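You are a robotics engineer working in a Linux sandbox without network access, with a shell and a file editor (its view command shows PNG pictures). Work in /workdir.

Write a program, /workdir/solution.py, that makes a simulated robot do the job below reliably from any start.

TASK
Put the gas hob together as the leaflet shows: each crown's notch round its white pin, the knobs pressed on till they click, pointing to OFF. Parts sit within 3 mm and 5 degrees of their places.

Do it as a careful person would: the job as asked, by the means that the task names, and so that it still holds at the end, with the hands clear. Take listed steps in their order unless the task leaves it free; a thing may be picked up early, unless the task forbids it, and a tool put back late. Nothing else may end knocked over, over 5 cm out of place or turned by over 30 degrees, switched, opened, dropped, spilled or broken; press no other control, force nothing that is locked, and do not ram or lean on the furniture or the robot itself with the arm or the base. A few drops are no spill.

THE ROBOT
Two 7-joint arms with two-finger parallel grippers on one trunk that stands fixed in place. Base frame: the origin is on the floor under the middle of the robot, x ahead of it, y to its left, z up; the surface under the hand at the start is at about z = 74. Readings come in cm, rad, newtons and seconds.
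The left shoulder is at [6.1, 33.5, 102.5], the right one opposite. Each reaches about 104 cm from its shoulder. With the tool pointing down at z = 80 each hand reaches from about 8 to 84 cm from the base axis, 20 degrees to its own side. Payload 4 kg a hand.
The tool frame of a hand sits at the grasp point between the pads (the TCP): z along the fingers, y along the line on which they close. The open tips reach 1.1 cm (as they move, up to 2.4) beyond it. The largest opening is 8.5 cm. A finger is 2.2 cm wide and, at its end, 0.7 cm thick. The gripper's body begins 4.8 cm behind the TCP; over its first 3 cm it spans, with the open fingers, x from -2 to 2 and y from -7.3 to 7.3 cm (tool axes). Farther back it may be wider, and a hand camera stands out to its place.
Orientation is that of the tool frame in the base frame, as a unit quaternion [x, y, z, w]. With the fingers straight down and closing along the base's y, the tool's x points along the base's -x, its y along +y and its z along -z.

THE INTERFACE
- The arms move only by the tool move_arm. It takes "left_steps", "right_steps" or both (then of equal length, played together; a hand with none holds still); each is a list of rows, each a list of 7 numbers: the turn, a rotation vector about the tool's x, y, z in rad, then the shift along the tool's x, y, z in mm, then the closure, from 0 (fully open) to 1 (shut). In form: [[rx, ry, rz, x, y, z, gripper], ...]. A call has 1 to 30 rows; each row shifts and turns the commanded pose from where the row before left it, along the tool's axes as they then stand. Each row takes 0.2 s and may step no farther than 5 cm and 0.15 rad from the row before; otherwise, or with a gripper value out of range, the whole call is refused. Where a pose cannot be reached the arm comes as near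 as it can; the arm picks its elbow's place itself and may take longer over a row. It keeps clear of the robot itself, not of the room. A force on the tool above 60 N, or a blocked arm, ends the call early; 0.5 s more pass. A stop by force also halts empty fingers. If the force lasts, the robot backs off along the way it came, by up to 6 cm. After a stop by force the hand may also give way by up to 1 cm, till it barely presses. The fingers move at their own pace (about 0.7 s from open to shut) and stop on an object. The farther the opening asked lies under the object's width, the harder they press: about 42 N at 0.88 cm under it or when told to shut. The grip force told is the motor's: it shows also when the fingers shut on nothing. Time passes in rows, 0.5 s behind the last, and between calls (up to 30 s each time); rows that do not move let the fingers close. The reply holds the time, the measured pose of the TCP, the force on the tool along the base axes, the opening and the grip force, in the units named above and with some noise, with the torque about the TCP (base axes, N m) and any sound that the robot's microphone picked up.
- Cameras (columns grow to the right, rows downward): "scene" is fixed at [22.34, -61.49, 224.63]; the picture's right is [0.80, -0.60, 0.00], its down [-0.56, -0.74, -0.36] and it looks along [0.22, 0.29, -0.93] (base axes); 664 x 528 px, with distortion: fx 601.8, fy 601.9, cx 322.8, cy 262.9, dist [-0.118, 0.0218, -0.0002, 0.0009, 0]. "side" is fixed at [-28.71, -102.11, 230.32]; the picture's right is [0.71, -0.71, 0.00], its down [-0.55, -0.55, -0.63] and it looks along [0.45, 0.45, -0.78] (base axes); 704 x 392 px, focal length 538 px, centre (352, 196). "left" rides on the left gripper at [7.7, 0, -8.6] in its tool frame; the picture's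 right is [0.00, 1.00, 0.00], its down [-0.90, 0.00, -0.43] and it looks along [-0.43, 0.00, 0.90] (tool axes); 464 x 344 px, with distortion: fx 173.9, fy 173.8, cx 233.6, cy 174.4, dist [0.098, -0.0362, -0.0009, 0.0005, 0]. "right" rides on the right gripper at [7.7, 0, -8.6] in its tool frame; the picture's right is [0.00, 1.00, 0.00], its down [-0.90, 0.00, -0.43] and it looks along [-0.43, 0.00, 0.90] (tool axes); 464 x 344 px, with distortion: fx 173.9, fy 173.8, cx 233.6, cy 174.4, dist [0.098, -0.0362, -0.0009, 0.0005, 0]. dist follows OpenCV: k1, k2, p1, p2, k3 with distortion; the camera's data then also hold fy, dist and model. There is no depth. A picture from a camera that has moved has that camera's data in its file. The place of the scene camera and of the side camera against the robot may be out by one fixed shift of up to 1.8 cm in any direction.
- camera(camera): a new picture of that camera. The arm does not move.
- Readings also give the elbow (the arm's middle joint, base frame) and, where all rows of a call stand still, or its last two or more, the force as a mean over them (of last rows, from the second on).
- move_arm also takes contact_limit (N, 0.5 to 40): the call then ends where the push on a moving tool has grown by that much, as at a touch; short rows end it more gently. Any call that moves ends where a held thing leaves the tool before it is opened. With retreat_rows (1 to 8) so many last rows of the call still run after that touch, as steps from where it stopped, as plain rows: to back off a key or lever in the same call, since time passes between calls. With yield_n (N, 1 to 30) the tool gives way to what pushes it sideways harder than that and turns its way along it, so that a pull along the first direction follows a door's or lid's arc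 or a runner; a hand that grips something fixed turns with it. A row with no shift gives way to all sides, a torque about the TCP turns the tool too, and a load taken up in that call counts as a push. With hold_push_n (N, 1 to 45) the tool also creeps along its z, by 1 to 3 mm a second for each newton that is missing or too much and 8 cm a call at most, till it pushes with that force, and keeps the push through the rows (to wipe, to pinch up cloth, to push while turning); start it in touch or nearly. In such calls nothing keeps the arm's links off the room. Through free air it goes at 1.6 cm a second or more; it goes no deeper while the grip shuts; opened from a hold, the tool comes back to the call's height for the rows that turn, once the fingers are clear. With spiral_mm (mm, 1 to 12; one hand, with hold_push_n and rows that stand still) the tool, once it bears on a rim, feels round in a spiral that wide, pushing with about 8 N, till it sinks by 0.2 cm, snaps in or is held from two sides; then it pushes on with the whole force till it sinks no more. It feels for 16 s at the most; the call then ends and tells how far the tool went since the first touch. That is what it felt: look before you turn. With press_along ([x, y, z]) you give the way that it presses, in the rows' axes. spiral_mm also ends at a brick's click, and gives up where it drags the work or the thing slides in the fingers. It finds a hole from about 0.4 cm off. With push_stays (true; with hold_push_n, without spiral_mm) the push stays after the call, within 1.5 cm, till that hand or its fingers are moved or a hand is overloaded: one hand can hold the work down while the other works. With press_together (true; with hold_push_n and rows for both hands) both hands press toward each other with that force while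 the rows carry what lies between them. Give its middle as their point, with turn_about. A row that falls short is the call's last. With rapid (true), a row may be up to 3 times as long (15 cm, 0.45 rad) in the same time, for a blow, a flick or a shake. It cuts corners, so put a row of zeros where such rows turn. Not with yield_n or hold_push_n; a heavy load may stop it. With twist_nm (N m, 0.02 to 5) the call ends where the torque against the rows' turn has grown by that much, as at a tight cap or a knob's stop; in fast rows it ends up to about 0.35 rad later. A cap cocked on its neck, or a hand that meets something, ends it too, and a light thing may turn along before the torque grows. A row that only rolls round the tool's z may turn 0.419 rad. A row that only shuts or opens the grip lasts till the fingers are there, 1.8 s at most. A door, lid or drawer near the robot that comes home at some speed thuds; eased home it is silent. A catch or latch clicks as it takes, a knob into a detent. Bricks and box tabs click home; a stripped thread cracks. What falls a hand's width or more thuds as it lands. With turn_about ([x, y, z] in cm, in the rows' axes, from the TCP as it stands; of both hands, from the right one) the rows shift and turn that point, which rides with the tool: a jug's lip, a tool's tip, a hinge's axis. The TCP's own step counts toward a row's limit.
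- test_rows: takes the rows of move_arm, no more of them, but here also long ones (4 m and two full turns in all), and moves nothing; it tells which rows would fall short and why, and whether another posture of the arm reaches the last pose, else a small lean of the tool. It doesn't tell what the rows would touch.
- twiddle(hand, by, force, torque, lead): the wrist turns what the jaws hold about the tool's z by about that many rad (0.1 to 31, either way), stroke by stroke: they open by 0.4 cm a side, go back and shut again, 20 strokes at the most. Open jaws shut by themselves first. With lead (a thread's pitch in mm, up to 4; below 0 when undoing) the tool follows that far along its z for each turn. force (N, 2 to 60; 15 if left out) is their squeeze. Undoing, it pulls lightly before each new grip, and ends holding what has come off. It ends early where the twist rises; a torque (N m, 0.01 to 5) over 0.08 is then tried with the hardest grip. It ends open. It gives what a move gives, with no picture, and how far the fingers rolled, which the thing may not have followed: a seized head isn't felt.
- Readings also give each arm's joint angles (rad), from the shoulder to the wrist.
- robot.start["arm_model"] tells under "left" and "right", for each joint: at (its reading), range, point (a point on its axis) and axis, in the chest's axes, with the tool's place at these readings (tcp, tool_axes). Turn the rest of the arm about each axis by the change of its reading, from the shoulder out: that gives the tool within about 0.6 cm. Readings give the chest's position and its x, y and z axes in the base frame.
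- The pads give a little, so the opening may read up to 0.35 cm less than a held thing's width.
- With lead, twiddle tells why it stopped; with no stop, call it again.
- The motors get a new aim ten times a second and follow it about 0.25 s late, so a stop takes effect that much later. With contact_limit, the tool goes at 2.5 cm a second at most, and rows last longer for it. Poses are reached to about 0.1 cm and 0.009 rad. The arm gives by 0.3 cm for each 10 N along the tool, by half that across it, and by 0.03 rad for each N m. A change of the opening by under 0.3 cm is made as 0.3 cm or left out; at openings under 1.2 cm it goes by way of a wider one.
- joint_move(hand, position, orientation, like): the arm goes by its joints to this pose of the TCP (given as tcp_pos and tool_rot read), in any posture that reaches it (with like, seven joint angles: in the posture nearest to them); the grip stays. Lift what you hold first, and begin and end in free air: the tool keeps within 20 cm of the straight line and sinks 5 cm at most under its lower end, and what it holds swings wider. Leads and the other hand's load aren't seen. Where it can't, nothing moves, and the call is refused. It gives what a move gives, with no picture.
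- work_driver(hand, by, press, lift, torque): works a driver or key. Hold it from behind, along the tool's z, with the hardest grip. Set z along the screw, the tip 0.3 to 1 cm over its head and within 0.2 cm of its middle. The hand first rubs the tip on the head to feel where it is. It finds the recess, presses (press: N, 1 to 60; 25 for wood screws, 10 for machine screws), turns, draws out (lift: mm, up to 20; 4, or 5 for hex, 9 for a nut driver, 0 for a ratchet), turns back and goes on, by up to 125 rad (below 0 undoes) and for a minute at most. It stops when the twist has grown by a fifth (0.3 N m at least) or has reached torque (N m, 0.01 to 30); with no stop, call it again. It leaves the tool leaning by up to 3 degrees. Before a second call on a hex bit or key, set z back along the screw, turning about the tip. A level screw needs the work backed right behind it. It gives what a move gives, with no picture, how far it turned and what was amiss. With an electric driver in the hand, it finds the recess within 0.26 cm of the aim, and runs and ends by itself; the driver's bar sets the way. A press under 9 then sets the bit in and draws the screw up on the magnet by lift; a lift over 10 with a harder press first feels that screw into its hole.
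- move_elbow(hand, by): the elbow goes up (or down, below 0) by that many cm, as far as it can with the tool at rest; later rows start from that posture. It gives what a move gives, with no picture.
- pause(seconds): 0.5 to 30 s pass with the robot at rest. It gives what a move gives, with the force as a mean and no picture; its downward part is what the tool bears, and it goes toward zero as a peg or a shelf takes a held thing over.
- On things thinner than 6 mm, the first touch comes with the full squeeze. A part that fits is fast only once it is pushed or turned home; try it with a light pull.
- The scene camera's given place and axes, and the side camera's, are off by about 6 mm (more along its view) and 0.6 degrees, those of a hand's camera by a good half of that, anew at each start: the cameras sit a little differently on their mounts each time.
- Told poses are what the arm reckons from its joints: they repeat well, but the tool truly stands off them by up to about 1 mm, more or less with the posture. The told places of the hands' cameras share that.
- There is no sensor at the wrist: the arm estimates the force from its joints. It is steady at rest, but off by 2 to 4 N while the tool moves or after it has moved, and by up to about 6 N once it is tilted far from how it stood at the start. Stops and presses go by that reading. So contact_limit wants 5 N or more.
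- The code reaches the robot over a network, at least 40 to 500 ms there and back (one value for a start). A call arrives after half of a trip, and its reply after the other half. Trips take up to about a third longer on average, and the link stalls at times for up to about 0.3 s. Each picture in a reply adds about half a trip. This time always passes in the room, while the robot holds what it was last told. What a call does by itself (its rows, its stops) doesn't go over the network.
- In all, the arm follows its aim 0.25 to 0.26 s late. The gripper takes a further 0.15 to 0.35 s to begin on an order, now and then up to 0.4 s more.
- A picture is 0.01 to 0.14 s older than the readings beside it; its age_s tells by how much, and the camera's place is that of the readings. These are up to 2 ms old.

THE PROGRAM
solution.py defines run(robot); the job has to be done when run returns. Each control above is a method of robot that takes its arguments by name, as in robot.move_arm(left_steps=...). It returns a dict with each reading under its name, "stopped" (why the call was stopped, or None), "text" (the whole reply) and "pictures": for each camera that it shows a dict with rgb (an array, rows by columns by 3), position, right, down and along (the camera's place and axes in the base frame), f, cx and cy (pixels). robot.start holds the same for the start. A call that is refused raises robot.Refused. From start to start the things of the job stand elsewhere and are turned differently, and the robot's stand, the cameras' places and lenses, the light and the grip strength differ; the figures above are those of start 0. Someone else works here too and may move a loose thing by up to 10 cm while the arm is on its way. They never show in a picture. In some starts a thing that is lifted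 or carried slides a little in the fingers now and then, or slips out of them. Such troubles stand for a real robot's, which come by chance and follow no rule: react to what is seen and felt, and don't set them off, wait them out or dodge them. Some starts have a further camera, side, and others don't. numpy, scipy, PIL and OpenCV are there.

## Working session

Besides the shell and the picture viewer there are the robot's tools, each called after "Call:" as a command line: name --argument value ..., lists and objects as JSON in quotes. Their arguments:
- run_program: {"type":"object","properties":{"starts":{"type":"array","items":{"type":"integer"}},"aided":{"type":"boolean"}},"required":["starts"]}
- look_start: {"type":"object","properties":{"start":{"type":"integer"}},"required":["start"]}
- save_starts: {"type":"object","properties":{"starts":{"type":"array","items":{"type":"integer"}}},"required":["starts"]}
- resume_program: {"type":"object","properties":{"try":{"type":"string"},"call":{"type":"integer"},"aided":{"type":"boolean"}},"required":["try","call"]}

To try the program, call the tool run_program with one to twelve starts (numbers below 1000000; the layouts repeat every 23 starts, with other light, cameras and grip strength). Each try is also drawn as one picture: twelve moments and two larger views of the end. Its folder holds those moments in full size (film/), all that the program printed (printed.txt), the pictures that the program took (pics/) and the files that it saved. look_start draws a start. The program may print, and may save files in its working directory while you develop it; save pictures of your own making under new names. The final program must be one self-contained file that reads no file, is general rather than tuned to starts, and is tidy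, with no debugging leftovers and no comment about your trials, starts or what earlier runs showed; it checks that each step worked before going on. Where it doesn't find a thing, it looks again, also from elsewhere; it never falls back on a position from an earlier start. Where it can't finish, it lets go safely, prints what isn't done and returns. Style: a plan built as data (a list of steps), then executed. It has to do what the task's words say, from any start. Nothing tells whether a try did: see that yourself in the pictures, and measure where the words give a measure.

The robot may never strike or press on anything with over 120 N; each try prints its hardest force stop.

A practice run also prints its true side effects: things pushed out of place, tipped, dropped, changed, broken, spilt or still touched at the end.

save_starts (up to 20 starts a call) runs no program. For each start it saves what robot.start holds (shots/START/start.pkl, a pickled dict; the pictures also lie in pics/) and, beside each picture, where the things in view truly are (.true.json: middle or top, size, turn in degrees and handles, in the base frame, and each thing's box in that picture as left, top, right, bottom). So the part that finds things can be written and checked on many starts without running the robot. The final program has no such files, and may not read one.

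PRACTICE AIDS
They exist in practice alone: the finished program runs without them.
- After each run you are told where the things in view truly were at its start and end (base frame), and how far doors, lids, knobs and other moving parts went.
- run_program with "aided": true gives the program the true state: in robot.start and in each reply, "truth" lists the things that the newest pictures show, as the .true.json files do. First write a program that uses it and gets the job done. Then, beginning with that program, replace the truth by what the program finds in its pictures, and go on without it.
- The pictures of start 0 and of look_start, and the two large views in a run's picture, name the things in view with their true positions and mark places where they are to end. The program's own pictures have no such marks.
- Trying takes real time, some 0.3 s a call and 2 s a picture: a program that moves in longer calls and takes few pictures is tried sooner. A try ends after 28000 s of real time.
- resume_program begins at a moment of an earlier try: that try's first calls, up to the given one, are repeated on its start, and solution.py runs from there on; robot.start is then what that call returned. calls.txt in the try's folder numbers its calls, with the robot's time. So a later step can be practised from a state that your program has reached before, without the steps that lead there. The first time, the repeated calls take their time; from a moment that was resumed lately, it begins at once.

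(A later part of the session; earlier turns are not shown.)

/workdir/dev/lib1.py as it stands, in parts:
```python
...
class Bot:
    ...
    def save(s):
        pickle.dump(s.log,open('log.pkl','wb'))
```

Call:
run_program --starts '[1004,1012,1013,1014,1015,1016,1017,1018,1019,1020,1021,1022]' --aided false

```text
start 1004: the program ran to its end; ended at 690 s after 304 calls; force stops 0; side effects: none; picture: runs/024_start1004/film.png
truly, at the start (base frame, cm): small burner crown middle [72.2, 36.6, 74.8], turned -146.0 degrees; small burner cap middle [52.2, -59.3, 74.7], turned 53.0 degrees; pan support middle [53.7, 26.3, 76.3], turned 87.0 degrees; medium burner crown middle [58.9, 46.0, 74.8], turned -64.0 degrees; medium burner cap middle [73.6, -60.0, 74.7], turned -26.0 degrees; pan support middle [72.8, 23.3, 76.3], turned -80.0 degrees; large burner crown middle [93.2, 22.1, 74.8], turned 91.0 degrees; large burner cap middle [86.0, -40.1, 74.7], turned -113.0 degrees; pan support middle [72.6, -32.1, 76.3], turned -89.0 degrees; knob bezel middle [52.7, -31.0, 74.4], turned -23.0 degrees; knob bezel middle [59.5, -28.4, 74.4], turned 15.0 degrees; knob bezel middle [49.2, 38.2, 74.4], turned 52.0 degrees; hob knob middle [59.0, -37.5, 75.4], turned -49.0 degrees; hob knob middle [56.8, -48.7, 75.4], turned 135.0 degrees; hob knob middle [94.2, -45.5, 75.4], turned 98.0 degrees; gas hob middle [65.0, -5.0, 77.0], turned -90.0 degrees
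truly, at the end (base frame, cm): small burner crown middle [57.2, 3.4, 79.4], turned -91.0 degrees; small burner cap middle [57.2, 3.5, 80.3], turned 112.0 degrees; pan support middle [73.1, 3.4, 80.3], turned 90.0 degrees; medium burner crown middle [73.0, 3.5, 79.4], turned -88.0 degrees; medium burner cap middle [73.1, 3.5, 80.3], turned 20.0 degrees; pan support middle [57.3, 3.5, 80.3], turned -90.0 degrees; large burner crown middle [73.0, -13.5, 79.4], turned -91.0 degrees; large burner cap middle [73.0, -13.5, 80.3], turned -98.0 degrees; pan support middle [73.1, -13.5, 80.3], turned -90.0 degrees; knob bezel middle [55.0, -19.0, 78.4], turned -7.0 degrees; knob bezel middle [58.7, -13.9, 78.4], turned 28.0 degrees; knob bezel middle [55.1, -8.6, 78.4], turned -4.0 degrees; hob knob middle [55.0, -8.6, 80.4], turned -89.0 degrees; hob knob middle [55.0, -19.0, 80.4], turned -90.0 degrees; hob knob middle [58.8, -13.8, 80.4], turned -90.0 degrees

start 1012: the program ran to its end; ended at 758 s after 326 calls; force stops 0; side effects: none; picture: runs/024_start1012/film.png
truly, at the start (base frame, cm): small burner crown middle [49.3, 34.2, 74.8], turned 110.0 degrees; small burner cap middle [55.5, -72.1, 74.7], turned -122.0 degrees; pan support middle [62.6, 10.8, 76.3], turned -78.0 degrees; medium burner crown middle [59.0, 27.3, 74.8], turned -58.0 degrees; medium burner cap middle [67.5, -68.8, 74.7], turned 140.0 degrees; pan support middle [79.3, 11.3, 76.3], turned 0.0 degrees; large burner crown middle [68.2, 24.3, 74.8], turned 153.0 degrees; large burner cap middle [69.3, -45.5, 74.7], turned 32.0 degrees; pan support middle [86.6, -54.4, 76.3], turned 124.0 degrees; knob bezel middle [55.2, -43.0, 74.4], turned -25.0 degrees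; knob bezel middle [87.2, -32.6, 74.4], turned -95.0 degrees; knob bezel middle [47.8, 13.1, 74.4], turned -86.0 degrees; hob knob middle [50.0, -59.8, 75.4], turned -85.0 degrees; hob knob middle [63.9, -57.4, 75.4], turned -35.0 degrees; hob knob middle [61.1, -50.2, 75.4], turned 156.0 degrees; gas hob middle [65.0, -20.0, 77.0], turned -90.0 degrees
truly, at the end (base frame, cm): small burner crown middle [57.3, -11.4, 79.4], turned -89.0 degrees; small burner cap middle [57.2, -11.4, 80.3], turned -66.0 degrees; pan support middle [57.2, -11.4, 80.3], turned -90.0 degrees; medium burner crown middle [73.1, -11.5, 79.4], turned -89.0 degrees; medium burner cap middle [73.1, -11.5, 80.3], turned -176.0 degrees; pan support middle [73.0, -11.5, 80.3], turned 0.0 degrees; large burner crown middle [73.1, -28.5, 79.4], turned -91.0 degrees; large burner cap middle [73.0, -28.4, 80.3], turned 49.0 degrees; pan support middle [73.0, -28.5, 80.3], turned -90.0 degrees; knob bezel middle [55.0, -34.0, 78.4], turned 16.0 degrees; knob bezel middle [58.9, -28.8, 78.4], turned -137.0 degrees; knob bezel middle [55.0, -23.6, 78.4], turned -123.0 degrees; hob knob middle [55.0, -34.0, 80.4], turned -90.0 degrees; hob knob middle [58.8, -28.8, 80.4], turned -90.0 degrees; hob knob middle [55.0, -23.6, 80.4], turned -90.0 degrees
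Trouble: the small crown has slipped out of the fingers.

start 1013: the program ran to its end; ended at 571 s after 274 calls; force stops 0; side effects: none; picture: runs/024_start1013/film.png
truly, at the start (base frame, cm): small burner crown middle [49.9, 27.9, 74.8], turned 93.0 degrees; small burner cap middle [52.0, -55.4, 74.7], turned 160.0 degrees; pan support middle [56.8, 16.2, 76.3], turned -86.0 degrees; medium burner crown middle [59.7, 31.8, 74.8], turned 159.0 degrees; medium burner cap middle [53.6, -41.9, 74.7], turned -164.0 degrees; pan support middle [72.5, 18.5, 76.3], turned -94.0 degrees; large burner crown middle [87.5, 42.0, 74.8], turned 55.0 degrees; large burner cap middle [61.8, -49.1, 74.7], turned 6.0 degrees; pan support middle [77.1, -41.5, 76.3], turned 158.0 degrees; knob bezel middle [53.6, -34.8, 74.4], turned -8.0 degrees; knob bezel middle [62.8, -59.4, 74.4], turned 26.0 degrees; knob bezel middle [97.9, 18.5, 74.4], turned 18.0 degrees; hob knob middle [61.0, -33.1, 75.4], turned -165.0 degrees; hob knob middle [46.2, -36.7, 75.4], turned 13.0 degrees; hob knob middle [69.7, -65.0, 75.4], turned -95.0 degrees; gas hob middle [65.0, -10.0, 77.0], turned -90.0 degrees
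truly, at the end (base frame, cm): small burner crown middle [57.3, -1.5, 79.4], turned -89.0 degrees; small burner cap middle [57.3, -1.5, 80.3], turned -138.0 degrees; pan support middle [57.2, -1.5, 80.3], turned -90.0 degrees; medium burner crown middle [73.0, -1.5, 79.4], turned -90.0 degrees; medium burner cap middle [73.1, -1.5, 80.3], turned -90.0 degrees; pan support middle [73.0, -1.5, 80.3], turned -90.0 degrees; large burner crown middle [73.0, -18.6, 79.4], turned -91.0 degrees; large burner cap middle [73.1, -18.5, 80.3], turned 37.0 degrees; pan support middle [73.1, -18.5, 80.3], turned 180.0 degrees; knob bezel middle [58.9, -18.8, 78.4], turned 23.0 degrees; knob bezel middle [55.0, -24.1, 78.4], turned 69.0 degrees; knob bezel middle [55.1, -13.6, 78.4], turned 34.0 degrees; hob knob middle [55.0, -13.6, 80.4], turned -90.0 degrees; hob knob middle [58.8, -18.8, 80.4], turned -90.0 degrees; hob knob middle [55.0, -24.0, 80.4], turned -90.0 degrees

start 1014: the program ran to its end; ended at 658 s after 292 calls; force stops 0; side effects: none; picture: runs/024_start1014/film.png
truly, at the start (base frame, cm): small burner crown middle [81.6, 43.2, 74.8], turned 160.0 degrees; small burner cap middle [52.4, -56.8, 74.7], turned 168.0 degrees; pan support middle [53.0, 22.2, 76.3], turned -90.0 degrees; medium burner crown middle [64.8, 46.8, 74.8], turned -157.0 degrees; medium burner cap middle [78.6, -57.7, 74.7], turned 66.0 degrees; pan support middle [72.1, 22.6, 76.3], turned -73.0 degrees; large burner crown middle [45.8, 36.4, 74.8], turned 33.0 degrees; large burner cap middle [70.6, -47.4, 74.7], turned -121.0 degrees; pan support middle [78.9, -33.2, 76.3], turned -111.0 degrees; knob bezel middle [53.3, -30.7, 74.4], turned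 -107.0 degrees; knob bezel middle [60.8, -29.6, 74.4], turned -26.0 degrees; knob bezel middle [58.2, 36.0, 74.4], turned -129.0 degrees; hob knob middle [54.1, -46.8, 75.4], turned -34.0 degrees; hob knob middle [69.3, -55.8, 75.4], turned -63.0 degrees; hob knob middle [60.0, -43.6, 75.4], turned 100.0 degrees; gas hob middle [65.0, -5.0, 77.0], turned -90.0 degrees
truly, at the end (base frame, cm): small burner crown middle [57.2, 3.6, 79.4], turned -91.0 degrees; small burner cap middle [57.2, 3.6, 80.3], turned -134.0 degrees; pan support middle [57.2, 3.5, 80.3], turned -90.0 degrees; medium burner crown middle [73.0, 3.6, 79.4], turned -89.0 degrees; medium burner cap middle [73.1, 3.6, 80.3], turned 109.0 degrees; pan support middle [73.0, 3.5, 80.3], turned -90.0 degrees; large burner crown middle [73.1, -13.5, 79.4], turned -91.0 degrees; large burner cap middle [73.1, -13.5, 80.3], turned -90.0 degrees; pan support middle [73.0, -13.5, 80.3], turned -90.0 degrees; knob bezel middle [55.1, -19.0, 78.4], turned -93.0 degrees; knob bezel middle [58.9, -13.8, 78.4], turned 0.0 degrees; knob bezel middle [55.1, -8.6, 78.4], turned -176.0 degrees; hob knob middle [58.8, -13.8, 80.4], turned -90.0 degrees; hob knob middle [55.0, -19.0, 80.4], turned -90.0 degrees; hob knob middle [55.0, -8.6, 80.4], turned -90.0 degrees

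start 1015: the program ran to its end; ended at 654 s after 281 calls; force stops 0; side effects: none; picture: runs/024_start1015/film.png
truly, at the start (base frame, cm): small burner crown middle [67.5, 36.9, 74.8], turned -7.0 degrees; small burner cap middle [62.2, -56.4, 74.7], turned 29.0 degrees; pan support middle [53.8, 20.4, 76.3], turned -180.0 degrees; medium burner crown middle [76.5, 30.1, 74.8], turned 29.0 degrees; medium burner cap middle [85.4, -59.9, 74.7], turned 73.0 degrees; pan support middle [73.0, 16.6, 76.3], turned 81.0 degrees; large burner crown middle [61.2, 45.1, 74.8], turned 150.0 degrees; large burner cap middle [63.9, -64.9, 74.7], turned -15.0 degrees; pan support middle [86.1, -42.8, 76.3], turned 72.0 degrees; knob bezel middle [54.2, -35.8, 74.4], turned 42.0 degrees; knob bezel middle [49.9, -43.4, 74.4], turned 172.0 degrees; knob bezel middle [56.6, 34.8, 74.4], turned -171.0 degrees; hob knob middle [61.3, -48.8, 75.4], turned 167.0 degrees; hob knob middle [55.4, -56.4, 75.4], turned -168.0 degrees; hob knob middle [65.9, -39.8, 75.4], turned -17.0 degrees; gas hob middle [65.0, -10.0, 77.0], turned -90.0 degrees
truly, at the end (base frame, cm): small burner crown middle [57.2, -1.6, 79.4], turned -91.0 degrees; small burner cap middle [57.3, -1.5, 80.3], turned 86.0 degrees; pan support middle [73.0, -1.5, 80.3], turned 90.0 degrees; medium burner crown middle [73.1, -1.5, 79.4], turned -90.0 degrees; medium burner cap middle [73.1, -1.6, 80.3], turned 109.0 degrees; pan support middle [57.2, -1.5, 80.3], turned 90.0 degrees; large burner crown middle [73.1, -18.5, 79.4], turned -91.0 degrees; large burner cap middle [73.0, -18.5, 80.3], turned 27.0 degrees; pan support middle [73.1, -18.6, 80.3], turned 90.0 degrees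; knob bezel middle [58.8, -18.9, 78.4], turned 72.0 degrees; knob bezel middle [55.0, -24.0, 78.4], turned -156.0 degrees; knob bezel middle [55.0, -13.6, 78.4], turned 134.0 degrees; hob knob middle [58.8, -18.8, 80.4], turned -89.0 degrees; hob knob middle [55.0, -24.0, 80.4], turned -90.0 degrees; hob knob middle [55.0, -13.6, 80.4], turned -90.0 degrees

start 1016: the program ran to its end; ended at 781 s after 322 calls; force stops 0; side effects: none; picture: runs/024_start1016/film.png
truly, at the start (base frame, cm): small burner crown middle [90.7, 13.7, 74.8], turned 179.0 degrees; small burner cap middle [55.8, -62.9, 74.7], turned -86.0 degrees; pan support middle [51.0, 10.7, 76.3], turned 2.0 degrees; medium burner crown middle [59.7, 30.3, 74.8], turned 148.0 degrees; medium burner cap middle [83.4, -55.3, 74.7], turned 63.0 degrees; pan support middle [72.7, 11.8, 76.3], turned -86.0 degrees; large burner crown middle [73.0, 24.9, 74.8], turned -61.0 degrees; large burner cap middle [58.0, -51.9, 74.7], turned -85.0 degrees; pan support middle [72.5, -40.7, 76.3], turned -90.0 degrees; knob bezel middle [50.6, -37.6, 74.4], turned 78.0 degrees; knob bezel middle [74.5, -51.4, 74.4], turned -169.0 degrees; knob bezel middle [49.6, 23.3, 74.4], turned -105.0 degrees; hob knob middle [54.3, -44.5, 75.4], turned 169.0 degrees; hob knob middle [64.8, -64.6, 75.4], turned -95.0 degrees; hob knob middle [84.9, -41.1, 75.4], turned 132.0 degrees; gas hob middle [65.0, -15.0, 77.0], turned -90.0 degrees
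truly, at the end (base frame, cm): small burner crown middle [57.2, -6.5, 79.4], turned -90.0 degrees; small burner cap middle [57.3, -6.5, 80.3], turned -42.0 degrees; pan support middle [57.2, -6.5, 80.3], turned 0.0 degrees; medium burner crown middle [73.0, -6.5, 79.4], turned -91.0 degrees; medium burner cap middle [73.1, -6.5, 80.3], turned 94.0 degrees; pan support middle [73.1, -6.5, 80.3], turned -90.0 degrees; large burner crown middle [73.1, -23.5, 79.4], turned -90.0 degrees; large burner cap middle [73.1, -23.5, 80.3], turned -57.0 degrees; pan support middle [73.0, -23.5, 80.3], turned -90.0 degrees; knob bezel middle [58.8, -23.7, 78.4], turned 115.0 degrees; knob bezel middle [55.0, -29.0, 78.4], turned -153.0 degrees; knob bezel middle [55.1, -18.6, 78.4], turned -149.0 degrees; hob knob middle [58.8, -23.8, 80.4], turned -90.0 degrees; hob knob middle [55.0, -29.0, 80.4], turned -90.0 degrees; hob knob middle [55.0, -18.6, 80.4], turned -90.0 degrees
Trouble: the small cap has slipped out of the fingers.

start 1017: the program ran to its end; ended at 766 s after 348 calls; force stops 0; side effects: none; picture: runs/024_start1017/film.png
truly, at the start (base frame, cm): small burner crown middle [92.3, 25.6, 74.8], turned 64.0 degrees; small burner cap middle [51.7, -50.0, 74.7], turned 44.0 degrees; pan support middle [56.7, 29.7, 76.3], turned -88.0 degrees; medium burner crown middle [50.9, 41.9, 74.8], turned -36.0 degrees; medium burner cap middle [86.2, -31.7, 74.7], turned 100.0 degrees; pan support middle [72.7, 26.7, 76.3], turned -97.0 degrees; large burner crown middle [73.2, 51.3, 74.8], turned 123.0 degrees; large burner cap middle [67.5, -41.5, 74.7], turned -90.0 degrees; pan support middle [71.7, -28.1, 76.3], turned -74.0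 degrees; knob bezel middle [76.5, -47.6, 74.4], turned 34.0 degrees; knob bezel middle [51.0, -39.2, 74.4], turned 101.0 degrees; knob bezel middle [68.9, 42.8, 74.4], turned 154.0 degrees; hob knob middle [69.9, -49.9, 75.4], turned 80.0 degrees; hob knob middle [49.5, -21.2, 75.4], turned -176.0 degrees; hob knob middle [57.4, -37.1, 75.4], turned -18.0 degrees; gas hob middle [65.0, 0.0, 77.0], turned -90.0 degrees
truly, at the end (base frame, cm): small burner crown middle [57.2, 8.5, 79.4], turned -89.0 degrees; small burner cap middle [57.2, 8.6, 80.3], turned 104.0 degrees; pan support middle [73.1, 8.4, 80.3], turned -90.0 degrees; medium burner crown middle [73.0, 8.6, 79.4], turned -90.0 degrees; medium burner cap middle [73.0, 8.6, 80.3], turned 131.0 degrees; pan support middle [57.3, 8.5, 80.3], turned -90.0 degrees; large burner crown middle [73.1, -8.5, 79.4], turned -92.0 degrees; large burner cap middle [73.1, -8.4, 80.3], turned -29.0 degrees; pan support middle [72.9, -8.4, 80.3], turned -90.0 degrees; knob bezel middle [54.9, -14.0, 78.4], turned 60.0 degrees; knob bezel middle [58.8, -8.8, 78.4], turned 139.0 degrees; knob bezel middle [55.0, -3.6, 78.4], turned 113.0 degrees; hob knob middle [55.0, -14.0, 80.4], turned -89.0 degrees; hob knob middle [55.0, -3.6, 80.4], turned -90.0 degrees; hob knob middle [58.8, -8.8, 80.4], turned -89.0 degrees
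Trouble: the small crown has slipped out of the fingers.

start 1018: the program ran to its end; ended at 580 s after 282 calls; force stops 0; side effects: none; picture: runs/024_start1018/film.png
truly, at the start (base frame, cm): small burner crown middle [91.6, 37.6, 74.8], turned 70.0 degrees; small burner cap middle [72.5, -57.5, 74.7], turned 170.0 degrees; pan support middle [55.5, 22.1, 76.3], turned -94.0 degrees; medium burner crown middle [53.9, 43.8, 74.8], turned 167.0 degrees; medium burner cap middle [59.3, -31.7, 74.7], turned -125.0 degrees; pan support middle [77.6, 25.7, 76.3], turned -102.0 degrees; large burner crown middle [53.2, 34.6, 74.8], turned -179.0 degrees; large burner cap middle [64.9, -60.3, 74.7], turned -9.0 degrees; pan support middle [72.8, -32.4, 76.3], turned -92.0 degrees; knob bezel middle [53.2, -56.3, 74.4], turned 40.0 degrees; knob bezel middle [74.2, -49.1, 74.4], turned -31.0 degrees; knob bezel middle [65.9, 36.1, 74.4], turned 87.0 degrees; hob knob middle [59.7, -44.5, 75.4], turned -129.0 degrees; hob knob middle [85.3, -46.9, 75.4], turned -15.0 degrees; hob knob middle [48.6, -46.8, 75.4], turned -102.0 degrees; gas hob middle [65.0, -5.0, 77.0], turned -90.0 degrees
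truly, at the end (base frame, cm): small burner crown middle [57.2, 3.5, 79.4], turned -90.0 degrees; small burner cap middle [57.2, 3.5, 80.3], turned -146.0 degrees; pan support middle [57.2, 3.5, 80.3], turned -90.0 degrees; medium burner crown middle [73.1, 3.5, 79.4], turned -90.0 degrees; medium burner cap middle [73.1, 3.5, 80.3], turned -139.0 degrees; pan support middle [73.0, 3.5, 80.3], turned -90.0 degrees; large burner crown middle [73.0, -13.5, 79.4], turned -90.0 degrees; large burner cap middle [73.0, -13.5, 80.3], turned 30.0 degrees; pan support middle [73.0, -13.5, 80.3], turned -90.0 degrees; knob bezel middle [54.9, -19.0, 78.4], turned 86.0 degrees; knob bezel middle [58.8, -13.8, 78.4], turned 2.0 degrees; knob bezel middle [55.0, -8.6, 78.4], turned 42.0 degrees; hob knob middle [55.0, -8.6, 80.4], turned -90.0 degrees; hob knob middle [58.8, -13.8, 80.4], turned -90.0 degrees; hob knob middle [55.0, -19.0, 80.4], turned -90.0 degrees
Trouble: the pan support is no longer where it was.

start 1019: the program ran to its end; ended at 652 s after 276 calls; force stops 0; side effects: none; picture: runs/024_start1019/film.png
truly, at the start (base frame, cm): small burner crown middle [75.2, 37.7, 74.8], turned 161.0 degrees; small burner cap middle [81.1, -55.1, 74.7], turned -90.0 degrees; pan support middle [64.0, 16.3, 76.3], turned 82.0 degrees; medium burner crown middle [61.0, 29.0, 74.8], turned 180.0 degrees; medium burner cap middle [87.5, -38.9, 74.7], turned 148.0 degrees; pan support middle [82.3, 19.6, 76.3], turned 3.0 degrees; large burner crown middle [65.5, 40.0, 74.8], turned -68.0 degrees; large burner cap middle [63.6, -63.7, 74.7], turned 84.0 degrees; pan support middle [68.6, -37.2, 76.3], turned -100.0 degrees; knob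 bezel middle [47.7, -32.5, 74.4], turned -151.0 degrees; knob bezel middle [69.2, -55.3, 74.4], turned -17.0 degrees; knob bezel middle [52.8, 45.4, 74.4], turned 80.0 degrees; hob knob middle [53.7, -59.0, 75.4], turned -2.0 degrees; hob knob middle [54.6, -36.7, 75.4], turned 66.0 degrees; hob knob middle [76.2, -49.1, 75.4], turned 8.0 degrees; gas hob middle [65.0, -10.0, 77.0], turned -90.0 degrees
truly, at the end (base frame, cm): small burner crown middle [57.3, -1.5, 79.4], turned -90.0 degrees; small burner cap middle [57.3, -1.5, 80.3], turned -45.0 degrees; pan support middle [57.2, -1.5, 80.3], turned 90.0 degrees; medium burner crown middle [73.1, -1.6, 79.4], turned -92.0 degrees; medium burner cap middle [73.1, -1.6, 80.3], turned 176.0 degrees; pan support middle [73.1, -1.5, 80.3], turned 0.0 degrees; large burner crown middle [73.1, -18.5, 79.4], turned -90.0 degrees; large burner cap middle [73.1, -18.5, 80.3], turned 129.0 degrees; pan support middle [73.0, -18.5, 80.3], turned -90.0 degrees; knob bezel middle [58.8, -18.8, 78.4], turned -138.0 degrees; knob bezel middle [55.1, -24.0, 78.4], turned 16.0 degrees; knob bezel middle [55.1, -13.6, 78.4], turned 6.0 degrees; hob knob middle [55.0, -24.0, 80.4], turned -90.0 degrees; hob knob middle [55.0, -13.6, 80.4], turned -90.0 degrees; hob knob middle [58.8, -18.8, 80.4], turned -90.0 degrees

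start 1020: the program ran to its end; ended at 658 s after 262 calls; force stops 0; side effects: none; picture: runs/024_start1020/film.png
truly, at the start (base frame, cm): small burner crown middle [52.1, 38.0, 74.8], turned -174.0 degrees; small burner cap middle [87.6, -50.0, 74.7], turned -115.0 degrees; pan support middle [57.3, 21.4, 76.3], turned -86.0 degrees; medium burner crown middle [72.2, 38.7, 74.8], turned -48.0 degrees; medium burner cap middle [91.5, -30.5, 74.7], turned 34.0 degrees; pan support middle [78.1, 25.5, 76.3], turned -82.0 degrees; large burner crown middle [61.2, 34.5, 74.8], turned -134.0 degrees; large burner cap middle [50.9, -29.1, 74.7], turned 132.0 degrees; pan support middle [73.1, -33.4, 76.3], turned -95.0 degrees; knob bezel middle [51.5, -49.3, 74.4], turned 137.0 degrees; knob bezel middle [89.5, -39.6, 74.4], turned -95.0 degrees; knob bezel middle [55.2, 46.1, 74.4], turned 144.0 degrees; hob knob middle [61.5, -29.1, 75.4], turned -99.0 degrees; hob knob middle [56.8, -60.5, 75.4], turned -164.0 degrees; hob knob middle [77.4, -45.0, 75.4], turned 138.0 degrees; gas hob middle [65.0, -5.0, 77.0], turned -90.0 degrees
truly, at the end (base frame, cm): small burner crown middle [57.2, 3.5, 79.4], turned -91.0 degrees; small burner cap middle [57.2, 3.5, 80.3], turned -101.0 degrees; pan support middle [57.2, 3.4, 80.3], turned -90.0 degrees; medium burner cap middle [73.1, 3.5, 80.3], turned 64.0 degrees; pan support middle [73.0, 3.5, 80.3], turned -90.0 degrees; large burner crown middle [73.0, -13.5, 79.4], turned -90.0 degrees; large burner cap middle [73.0, -13.5, 80.3], turned -169.0 degrees; pan support middle [72.9, -13.5, 80.3], turned -90.0 degrees; knob bezel middle [55.0, -19.0, 78.4], turned 166.0 degrees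; knob bezel middle [58.8, -13.8, 78.4], turned -110.0 degrees; knob bezel middle [55.1, -8.6, 78.4], turned 84.0 degrees; hob knob middle [55.0, -8.6, 80.4], turned -90.0 degrees; hob knob middle [55.0, -19.0, 80.4], turned -90.0 degrees; hob knob middle [58.8, -13.8, 80.4], turned -90.0 degrees

start 1021: the program ran to its end; ended at 652 s after 281 calls; force stops 0; side effects: none; picture: runs/024_start1021/film.png
truly, at the start (base frame, cm): small burner crown middle [57.4, 45.7, 74.8], turned 118.0 degrees; small burner cap middle [60.0, -27.4, 74.7], turned 176.0 degrees; pan support middle [54.1, 22.4, 76.3], turned -92.0 degrees; medium burner crown middle [65.9, 26.7, 74.8], turned 92.0 degrees; medium burner cap middle [90.4, -49.1, 74.7], turned 100.0 degrees; pan support middle [91.1, 34.4, 76.3], turned -62.0 degrees; large burner crown middle [73.2, 37.2, 74.8], turned -41.0 degrees; large burner cap middle [63.0, -57.2, 74.7], turned -11.0 degrees; pan support middle [79.5, -33.5, 76.3], turned 169.0 degrees; knob bezel middle [46.9, -31.7, 74.4], turned -61.0 degrees; knob bezel middle [57.2, -37.3, 74.4], turned -27.0 degrees; knob bezel middle [58.5, 35.4, 74.4], turned -73.0 degrees; hob knob middle [61.7, -43.8, 75.4], turned 95.0 degrees; hob knob middle [52.5, -52.8, 75.4], turned -37.0 degrees; hob knob middle [46.4, -52.8, 75.4], turned -10.0 degrees; gas hob middle [65.0, -5.0, 77.0], turned -90.0 degrees
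truly, at the end (base frame, cm): small burner crown middle [57.2, 3.5, 79.4], turned -90.0 degrees; small burner cap middle [57.2, 3.6, 80.3], turned 148.0 degrees; pan support middle [57.3, 3.5, 80.3], turned -90.0 degrees; medium burner crown middle [73.0, 3.6, 79.4], turned -90.0 degrees; medium burner cap middle [73.0, 3.6, 80.3], turned 144.0 degrees; pan support middle [73.0, 3.5, 80.3], turned -90.0 degrees; large burner crown middle [73.0, -13.6, 79.4], turned -90.0 degrees; large burner cap middle [73.0, -13.6, 80.3], turned 32.0 degrees; pan support middle [73.0, -13.5, 80.3], turned -180.0 degrees; knob bezel middle [58.8, -13.8, 78.4], turned -28.0 degrees; knob bezel middle [55.0, -19.0, 78.4], turned -11.0 degrees; knob bezel middle [55.0, -8.6, 78.4], turned -118.0 degrees; hob knob middle [55.0, -8.6, 80.4], turned -90.0 degrees; hob knob middle [58.8, -13.8, 80.4], turned -90.0 degrees; hob knob middle [55.0, -19.0, 80.4], turned -90.0 degrees

start 1022: the program ran to its end; ended at 635 s after 267 calls; force stops 0; side effects: none; picture: runs/024_start1022/film.png
truly, at the start (base frame, cm): small burner crown middle [81.6, 44.7, 74.8], turned -44.0 degrees; small burner cap middle [63.3, -44.5, 74.7], turned -21.0 degrees; pan support middle [55.8, 26.7, 76.3], turned -90.0 degrees; medium burner crown middle [57.5, 47.6, 74.8], turned 148.0 degrees; medium burner cap middle [80.1, -44.8, 74.7], turned 14.0 degrees; pan support middle [70.8, 30.8, 76.3], turned -89.0 degrees; large burner crown middle [71.1, 46.3, 74.8], turned -7.0 degrees; large burner cap middle [73.9, -54.0, 74.7], turned -87.0 degrees; pan support middle [77.4, -28.5, 76.3], turned 71.0 degrees; knob bezel middle [54.9, -26.9, 74.4], turned -100.0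 degrees; knob bezel middle [47.1, -25.5, 74.4], turned 61.0 degrees; knob bezel middle [55.0, 39.3, 74.4], turned 103.0 degrees; hob knob middle [50.7, -48.4, 75.4], turned -143.0 degrees; hob knob middle [53.0, -34.7, 75.4], turned -103.0 degrees; hob knob middle [62.1, -32.6, 75.4], turned -69.0 degrees; gas hob middle [65.0, 0.0, 77.0], turned -90.0 degrees
truly, at the end (base frame, cm): small burner crown middle [57.2, 8.5, 79.4], turned -91.0 degrees; small burner cap middle [57.2, 8.5, 80.3], turned 37.0 degrees; pan support middle [57.3, 8.5, 80.3], turned -90.0 degrees; medium burner crown middle [73.0, 8.5, 79.4], turned -91.0 degrees; medium burner cap middle [73.0, 8.5, 80.3], turned 59.0 degrees; pan support middle [73.0, 8.5, 80.3], turned -90.0 degrees; large burner crown middle [73.1, -8.5, 79.4], turned -91.0 degrees; large burner cap middle [73.1, -8.5, 80.3], turned -60.0 degrees; pan support middle [73.0, -8.6, 80.3], turned 90.0 degrees; knob bezel middle [54.9, -14.0, 78.4], turned -98.0 degrees; knob bezel middle [58.8, -8.9, 78.4], turned 77.0 degrees; knob bezel middle [55.0, -3.6, 78.4], turned 71.0 degrees; hob knob middle [55.0, -14.0, 80.4], turned -90.0 degrees; hob knob middle [58.8, -8.8, 80.4], turned -90.0 degrees; hob knob middle [55.0, -3.6, 80.4], turned -90.0 degrees
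```

```bash
cd /workdir && cp solution.py dev/final_candidate2.py && md5sum solution.py && ls runs/024_start1020/pics | grep png | head -24 | tr '\n' ' ' && echo && ls runs/024_start1018/pics | grep png | tr '\n' ' ' && python3 - <<'E'
from PIL import Image, ImageDraw
import glob,os
fs=sorted(glob.glob('runs/024_start1020/pics/*.png'))
fs=[f for f in fs if int(os.path.basename(f)[:3])>36][:12]
W=Image.new('RGB',(464*4,344*3))
for i,f in enumerate(fs):
    im=Image.open(f).convert('RGB').resize((464,344)); ImageDraw.Draw(im).text((4,4),os.path.basename(f),fill=(255,0,0))
    W.paste(im,(464*(i%4),344*(i//4)))
W.save('/tmp/chk1020.png')
E
```

```text
4d3764d84b20e7891d361e183eb44861  solution.py
000_left.png 000_right.png 000_scene.png 000_side.png 007_scene.png 010_left.png 012_left.png 015_left.png 018_left.png 023_right.png 026_right.png 029_right.png 032_right.png 036_scene.png 039_left.png 041_left.png 049_left.png 055_left.png 058_left.png 061_left.png 068_left.png 074_left.png 080_left.png 082_left.png 
000_left.png 000_right.png 000_scene.png 000_side.png 007_scene.png 010_left.png 012_left.png 015_left.png 017_left.png 023_right.png 026_right.png 029_right.png 032_right.png 036_scene.png 038_left.png 041_left.png 048_left.png 055_left.png 058_left.png 060_left.png 068_left.png 076_left.png 078_left.png 081_left.png 087_left.png 095_left.png 097_left.png 101_right.png 107_right.png 114_right.png 118_right.png 120_right.png 127_right.png 134_right.png 136_right.png 138_right.png 144_right.png 151_right.png 155_left.png 158_left.png 163_left.png 169_left.png 171_left.png 173_left.png 179_left.png 184_left.png 188_right.png 190_right.png 192_right.png 194_right.png 196_right.png 202_right.png 207_right.png 209_right.png 214_left.png 216_left.png 222_left.png 227_left.png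 230_right.png 233_right.png 238_right.png 243_right.png 246_right.png 248_right.png 253_right.png 258_right.png 261_right.png 263_right.png 268_right.png 276_right.png 278_right.png 280_right.png 285_right.png 292_right.png 294_right.png 299_right.png 307_right.png 309_right.png 311_right.png 316_right.png 324_right.png 
```

View /tmp/chk1020.png

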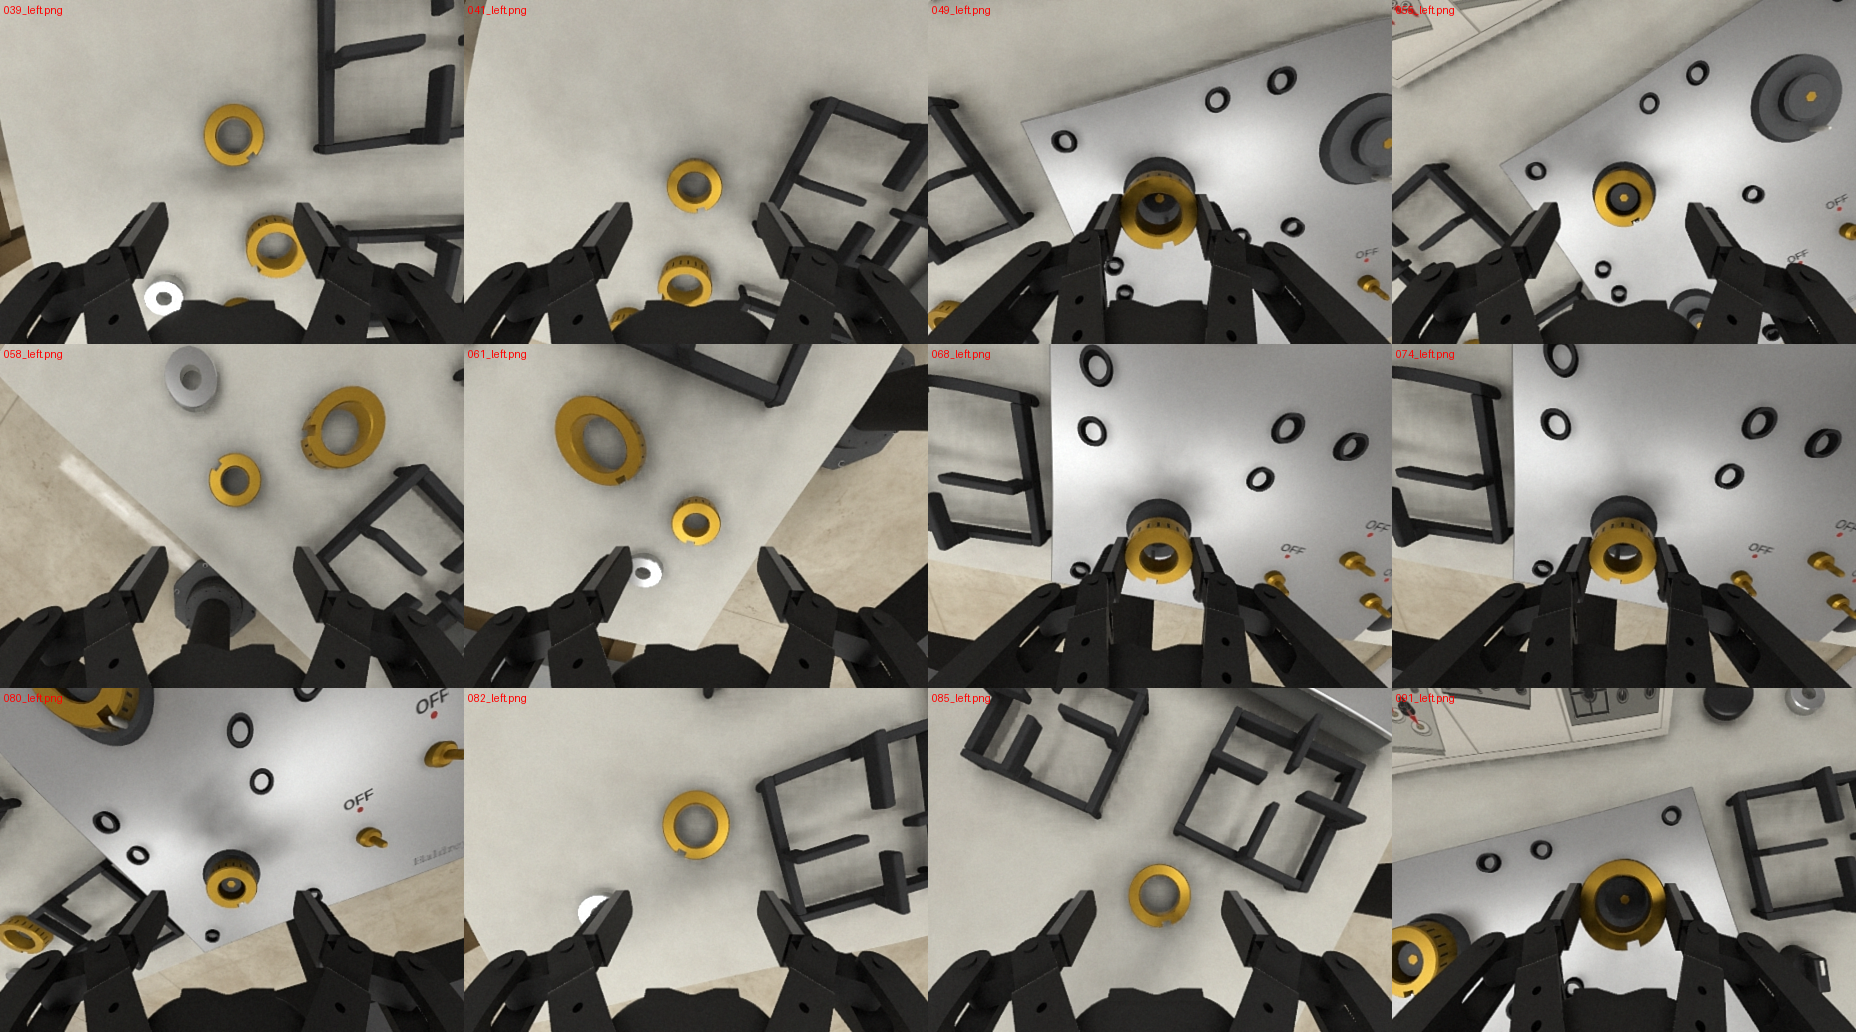

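View /workdir/runs/024_start1018/film.png

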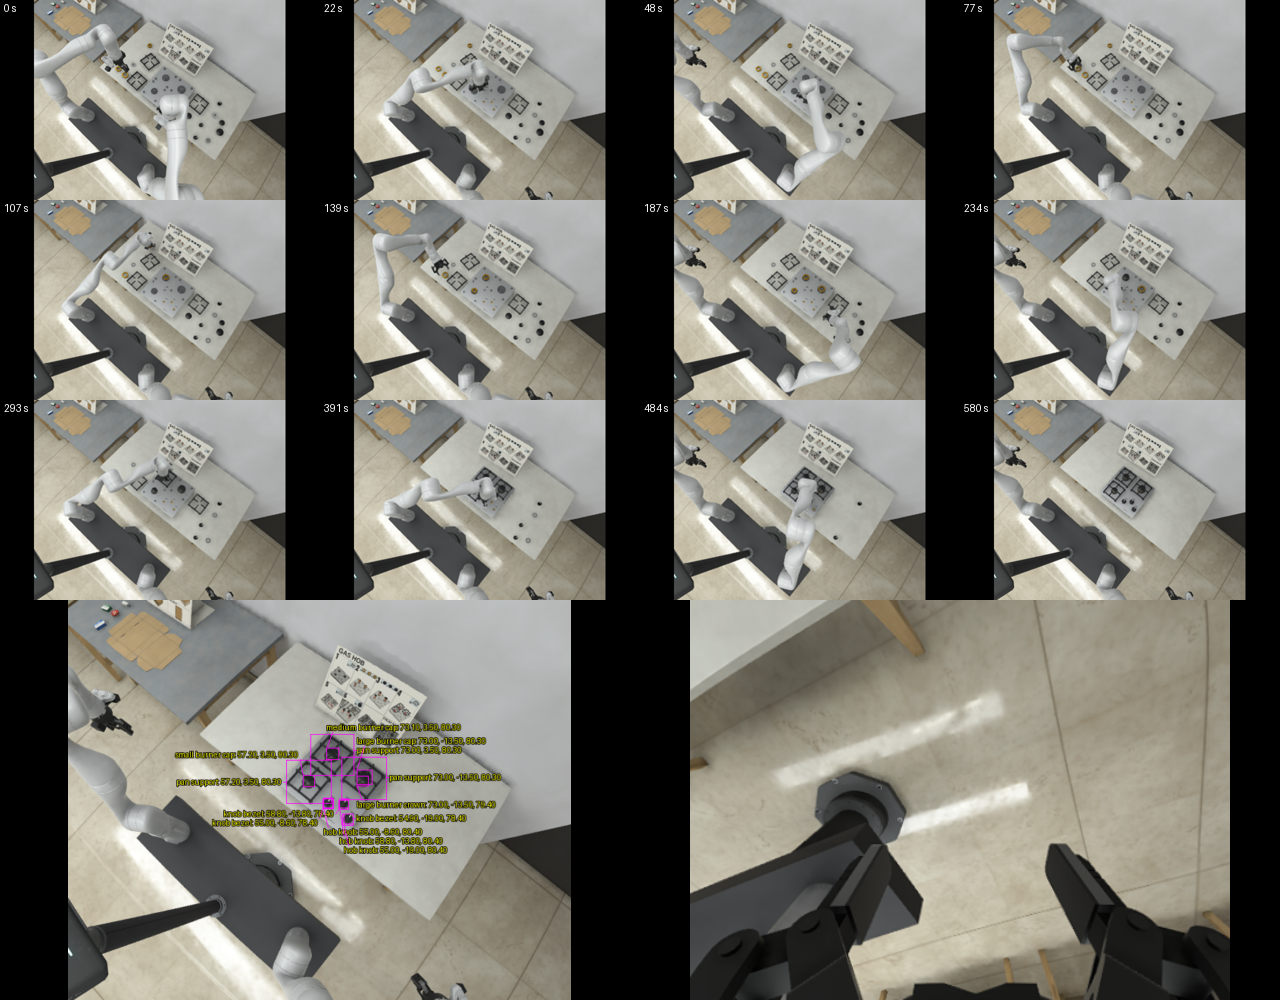

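```bash
cd /workdir && python3 - <<'E'
from PIL import Image, ImageDraw
d='runs/024_start1018/pics/'
names=['188_right','190_right','192_right','194_right']
W=Image.new('RGB',(464*4,344))
for i,n in enumerate(names):
    im=Image.open(d+n+'.png').convert('RGB').resize((464,344)); ImageDraw.Draw(im).text((4,4),n,fill=(255,0,0))
    W.paste(im,(464*i,0))
W.save('/tmp/chk1018.png')
E
for n in 188 190 192 194; do cut -c1-140 runs/024_start1018/pics/${n}_right.json; echo; done; md5sum solution.py; awk 'length>120' solution.py | wc -l; grep -n "open(\|pickle\|truth\|import " solution.py; sed -n 1,22p solution.py
```

```text
{"position": [72.84, -32.4, 98.48], "right": [-0.0029, -1.0, -0.0003], "down": [-0.981, 0.0028, 0.1941], "along": [-0.1941, 0.0009, -0.981],

{"position": [75.5, -32.5, 91.63], "right": [-0.0285, -0.9997, 0.0001], "down": [-0.9627, 0.0275, 0.269], "along": [-0.2689, 0.0076, -0.9631

{"position": [72.7, -32.52, 98.57], "right": [-0.0005, -1.0, 0.0021], "down": [-0.9813, 0.0009, 0.1923], "along": [-0.1923, -0.0019, -0.9813

{"position": [64.85, -30.53, 98.46], "right": [-0.0007, -1.0, 0.0022], "down": [-0.9813, 0.0011, 0.1925], "along": [-0.1925, -0.002, -0.9813

4d3764d84b20e7891d361e183eb44861  solution.py
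0
7:from collections import Counter, namedtuple
8:from contextlib import suppress
9:from copy import copy
10:from dataclasses import dataclass, replace
11:from functools import cache
12:from itertools import product
14:import cv2
15:import numpy as np
16:from scipy.ndimage import map_coordinates, maximum_filter, uniform_filter1d
17:from scipy.spatial.transform import Rotation
"""Puts the gas hob together in the leaflet's order: crowns, caps, pan supports, bezels, knobs.

Everything is found by fitting the outlines of simple solid models to the pictures. Each part is
looked at from close by, gripped, measured in the fingers, lowered by touch and checked in its seat.
Lengths are in cm, angles in rad, poses are 4 x 4 matrices.
"""
from collections import Counter, namedtuple
from contextlib import suppress
from copy import copy
from dataclasses import dataclass, replace
from functools import cache
from itertools import product

import cv2
import numpy as np
from scipy.ndimage import map_coordinates, maximum_filter, uniform_filter1d
from scipy.spatial.transform import Rotation

# ---------------------------------------------------------------------------------------- poses

FLIP = np.diag([1.0, -1.0, -1.0, 1.0])
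inv = np.linalg.inv
```

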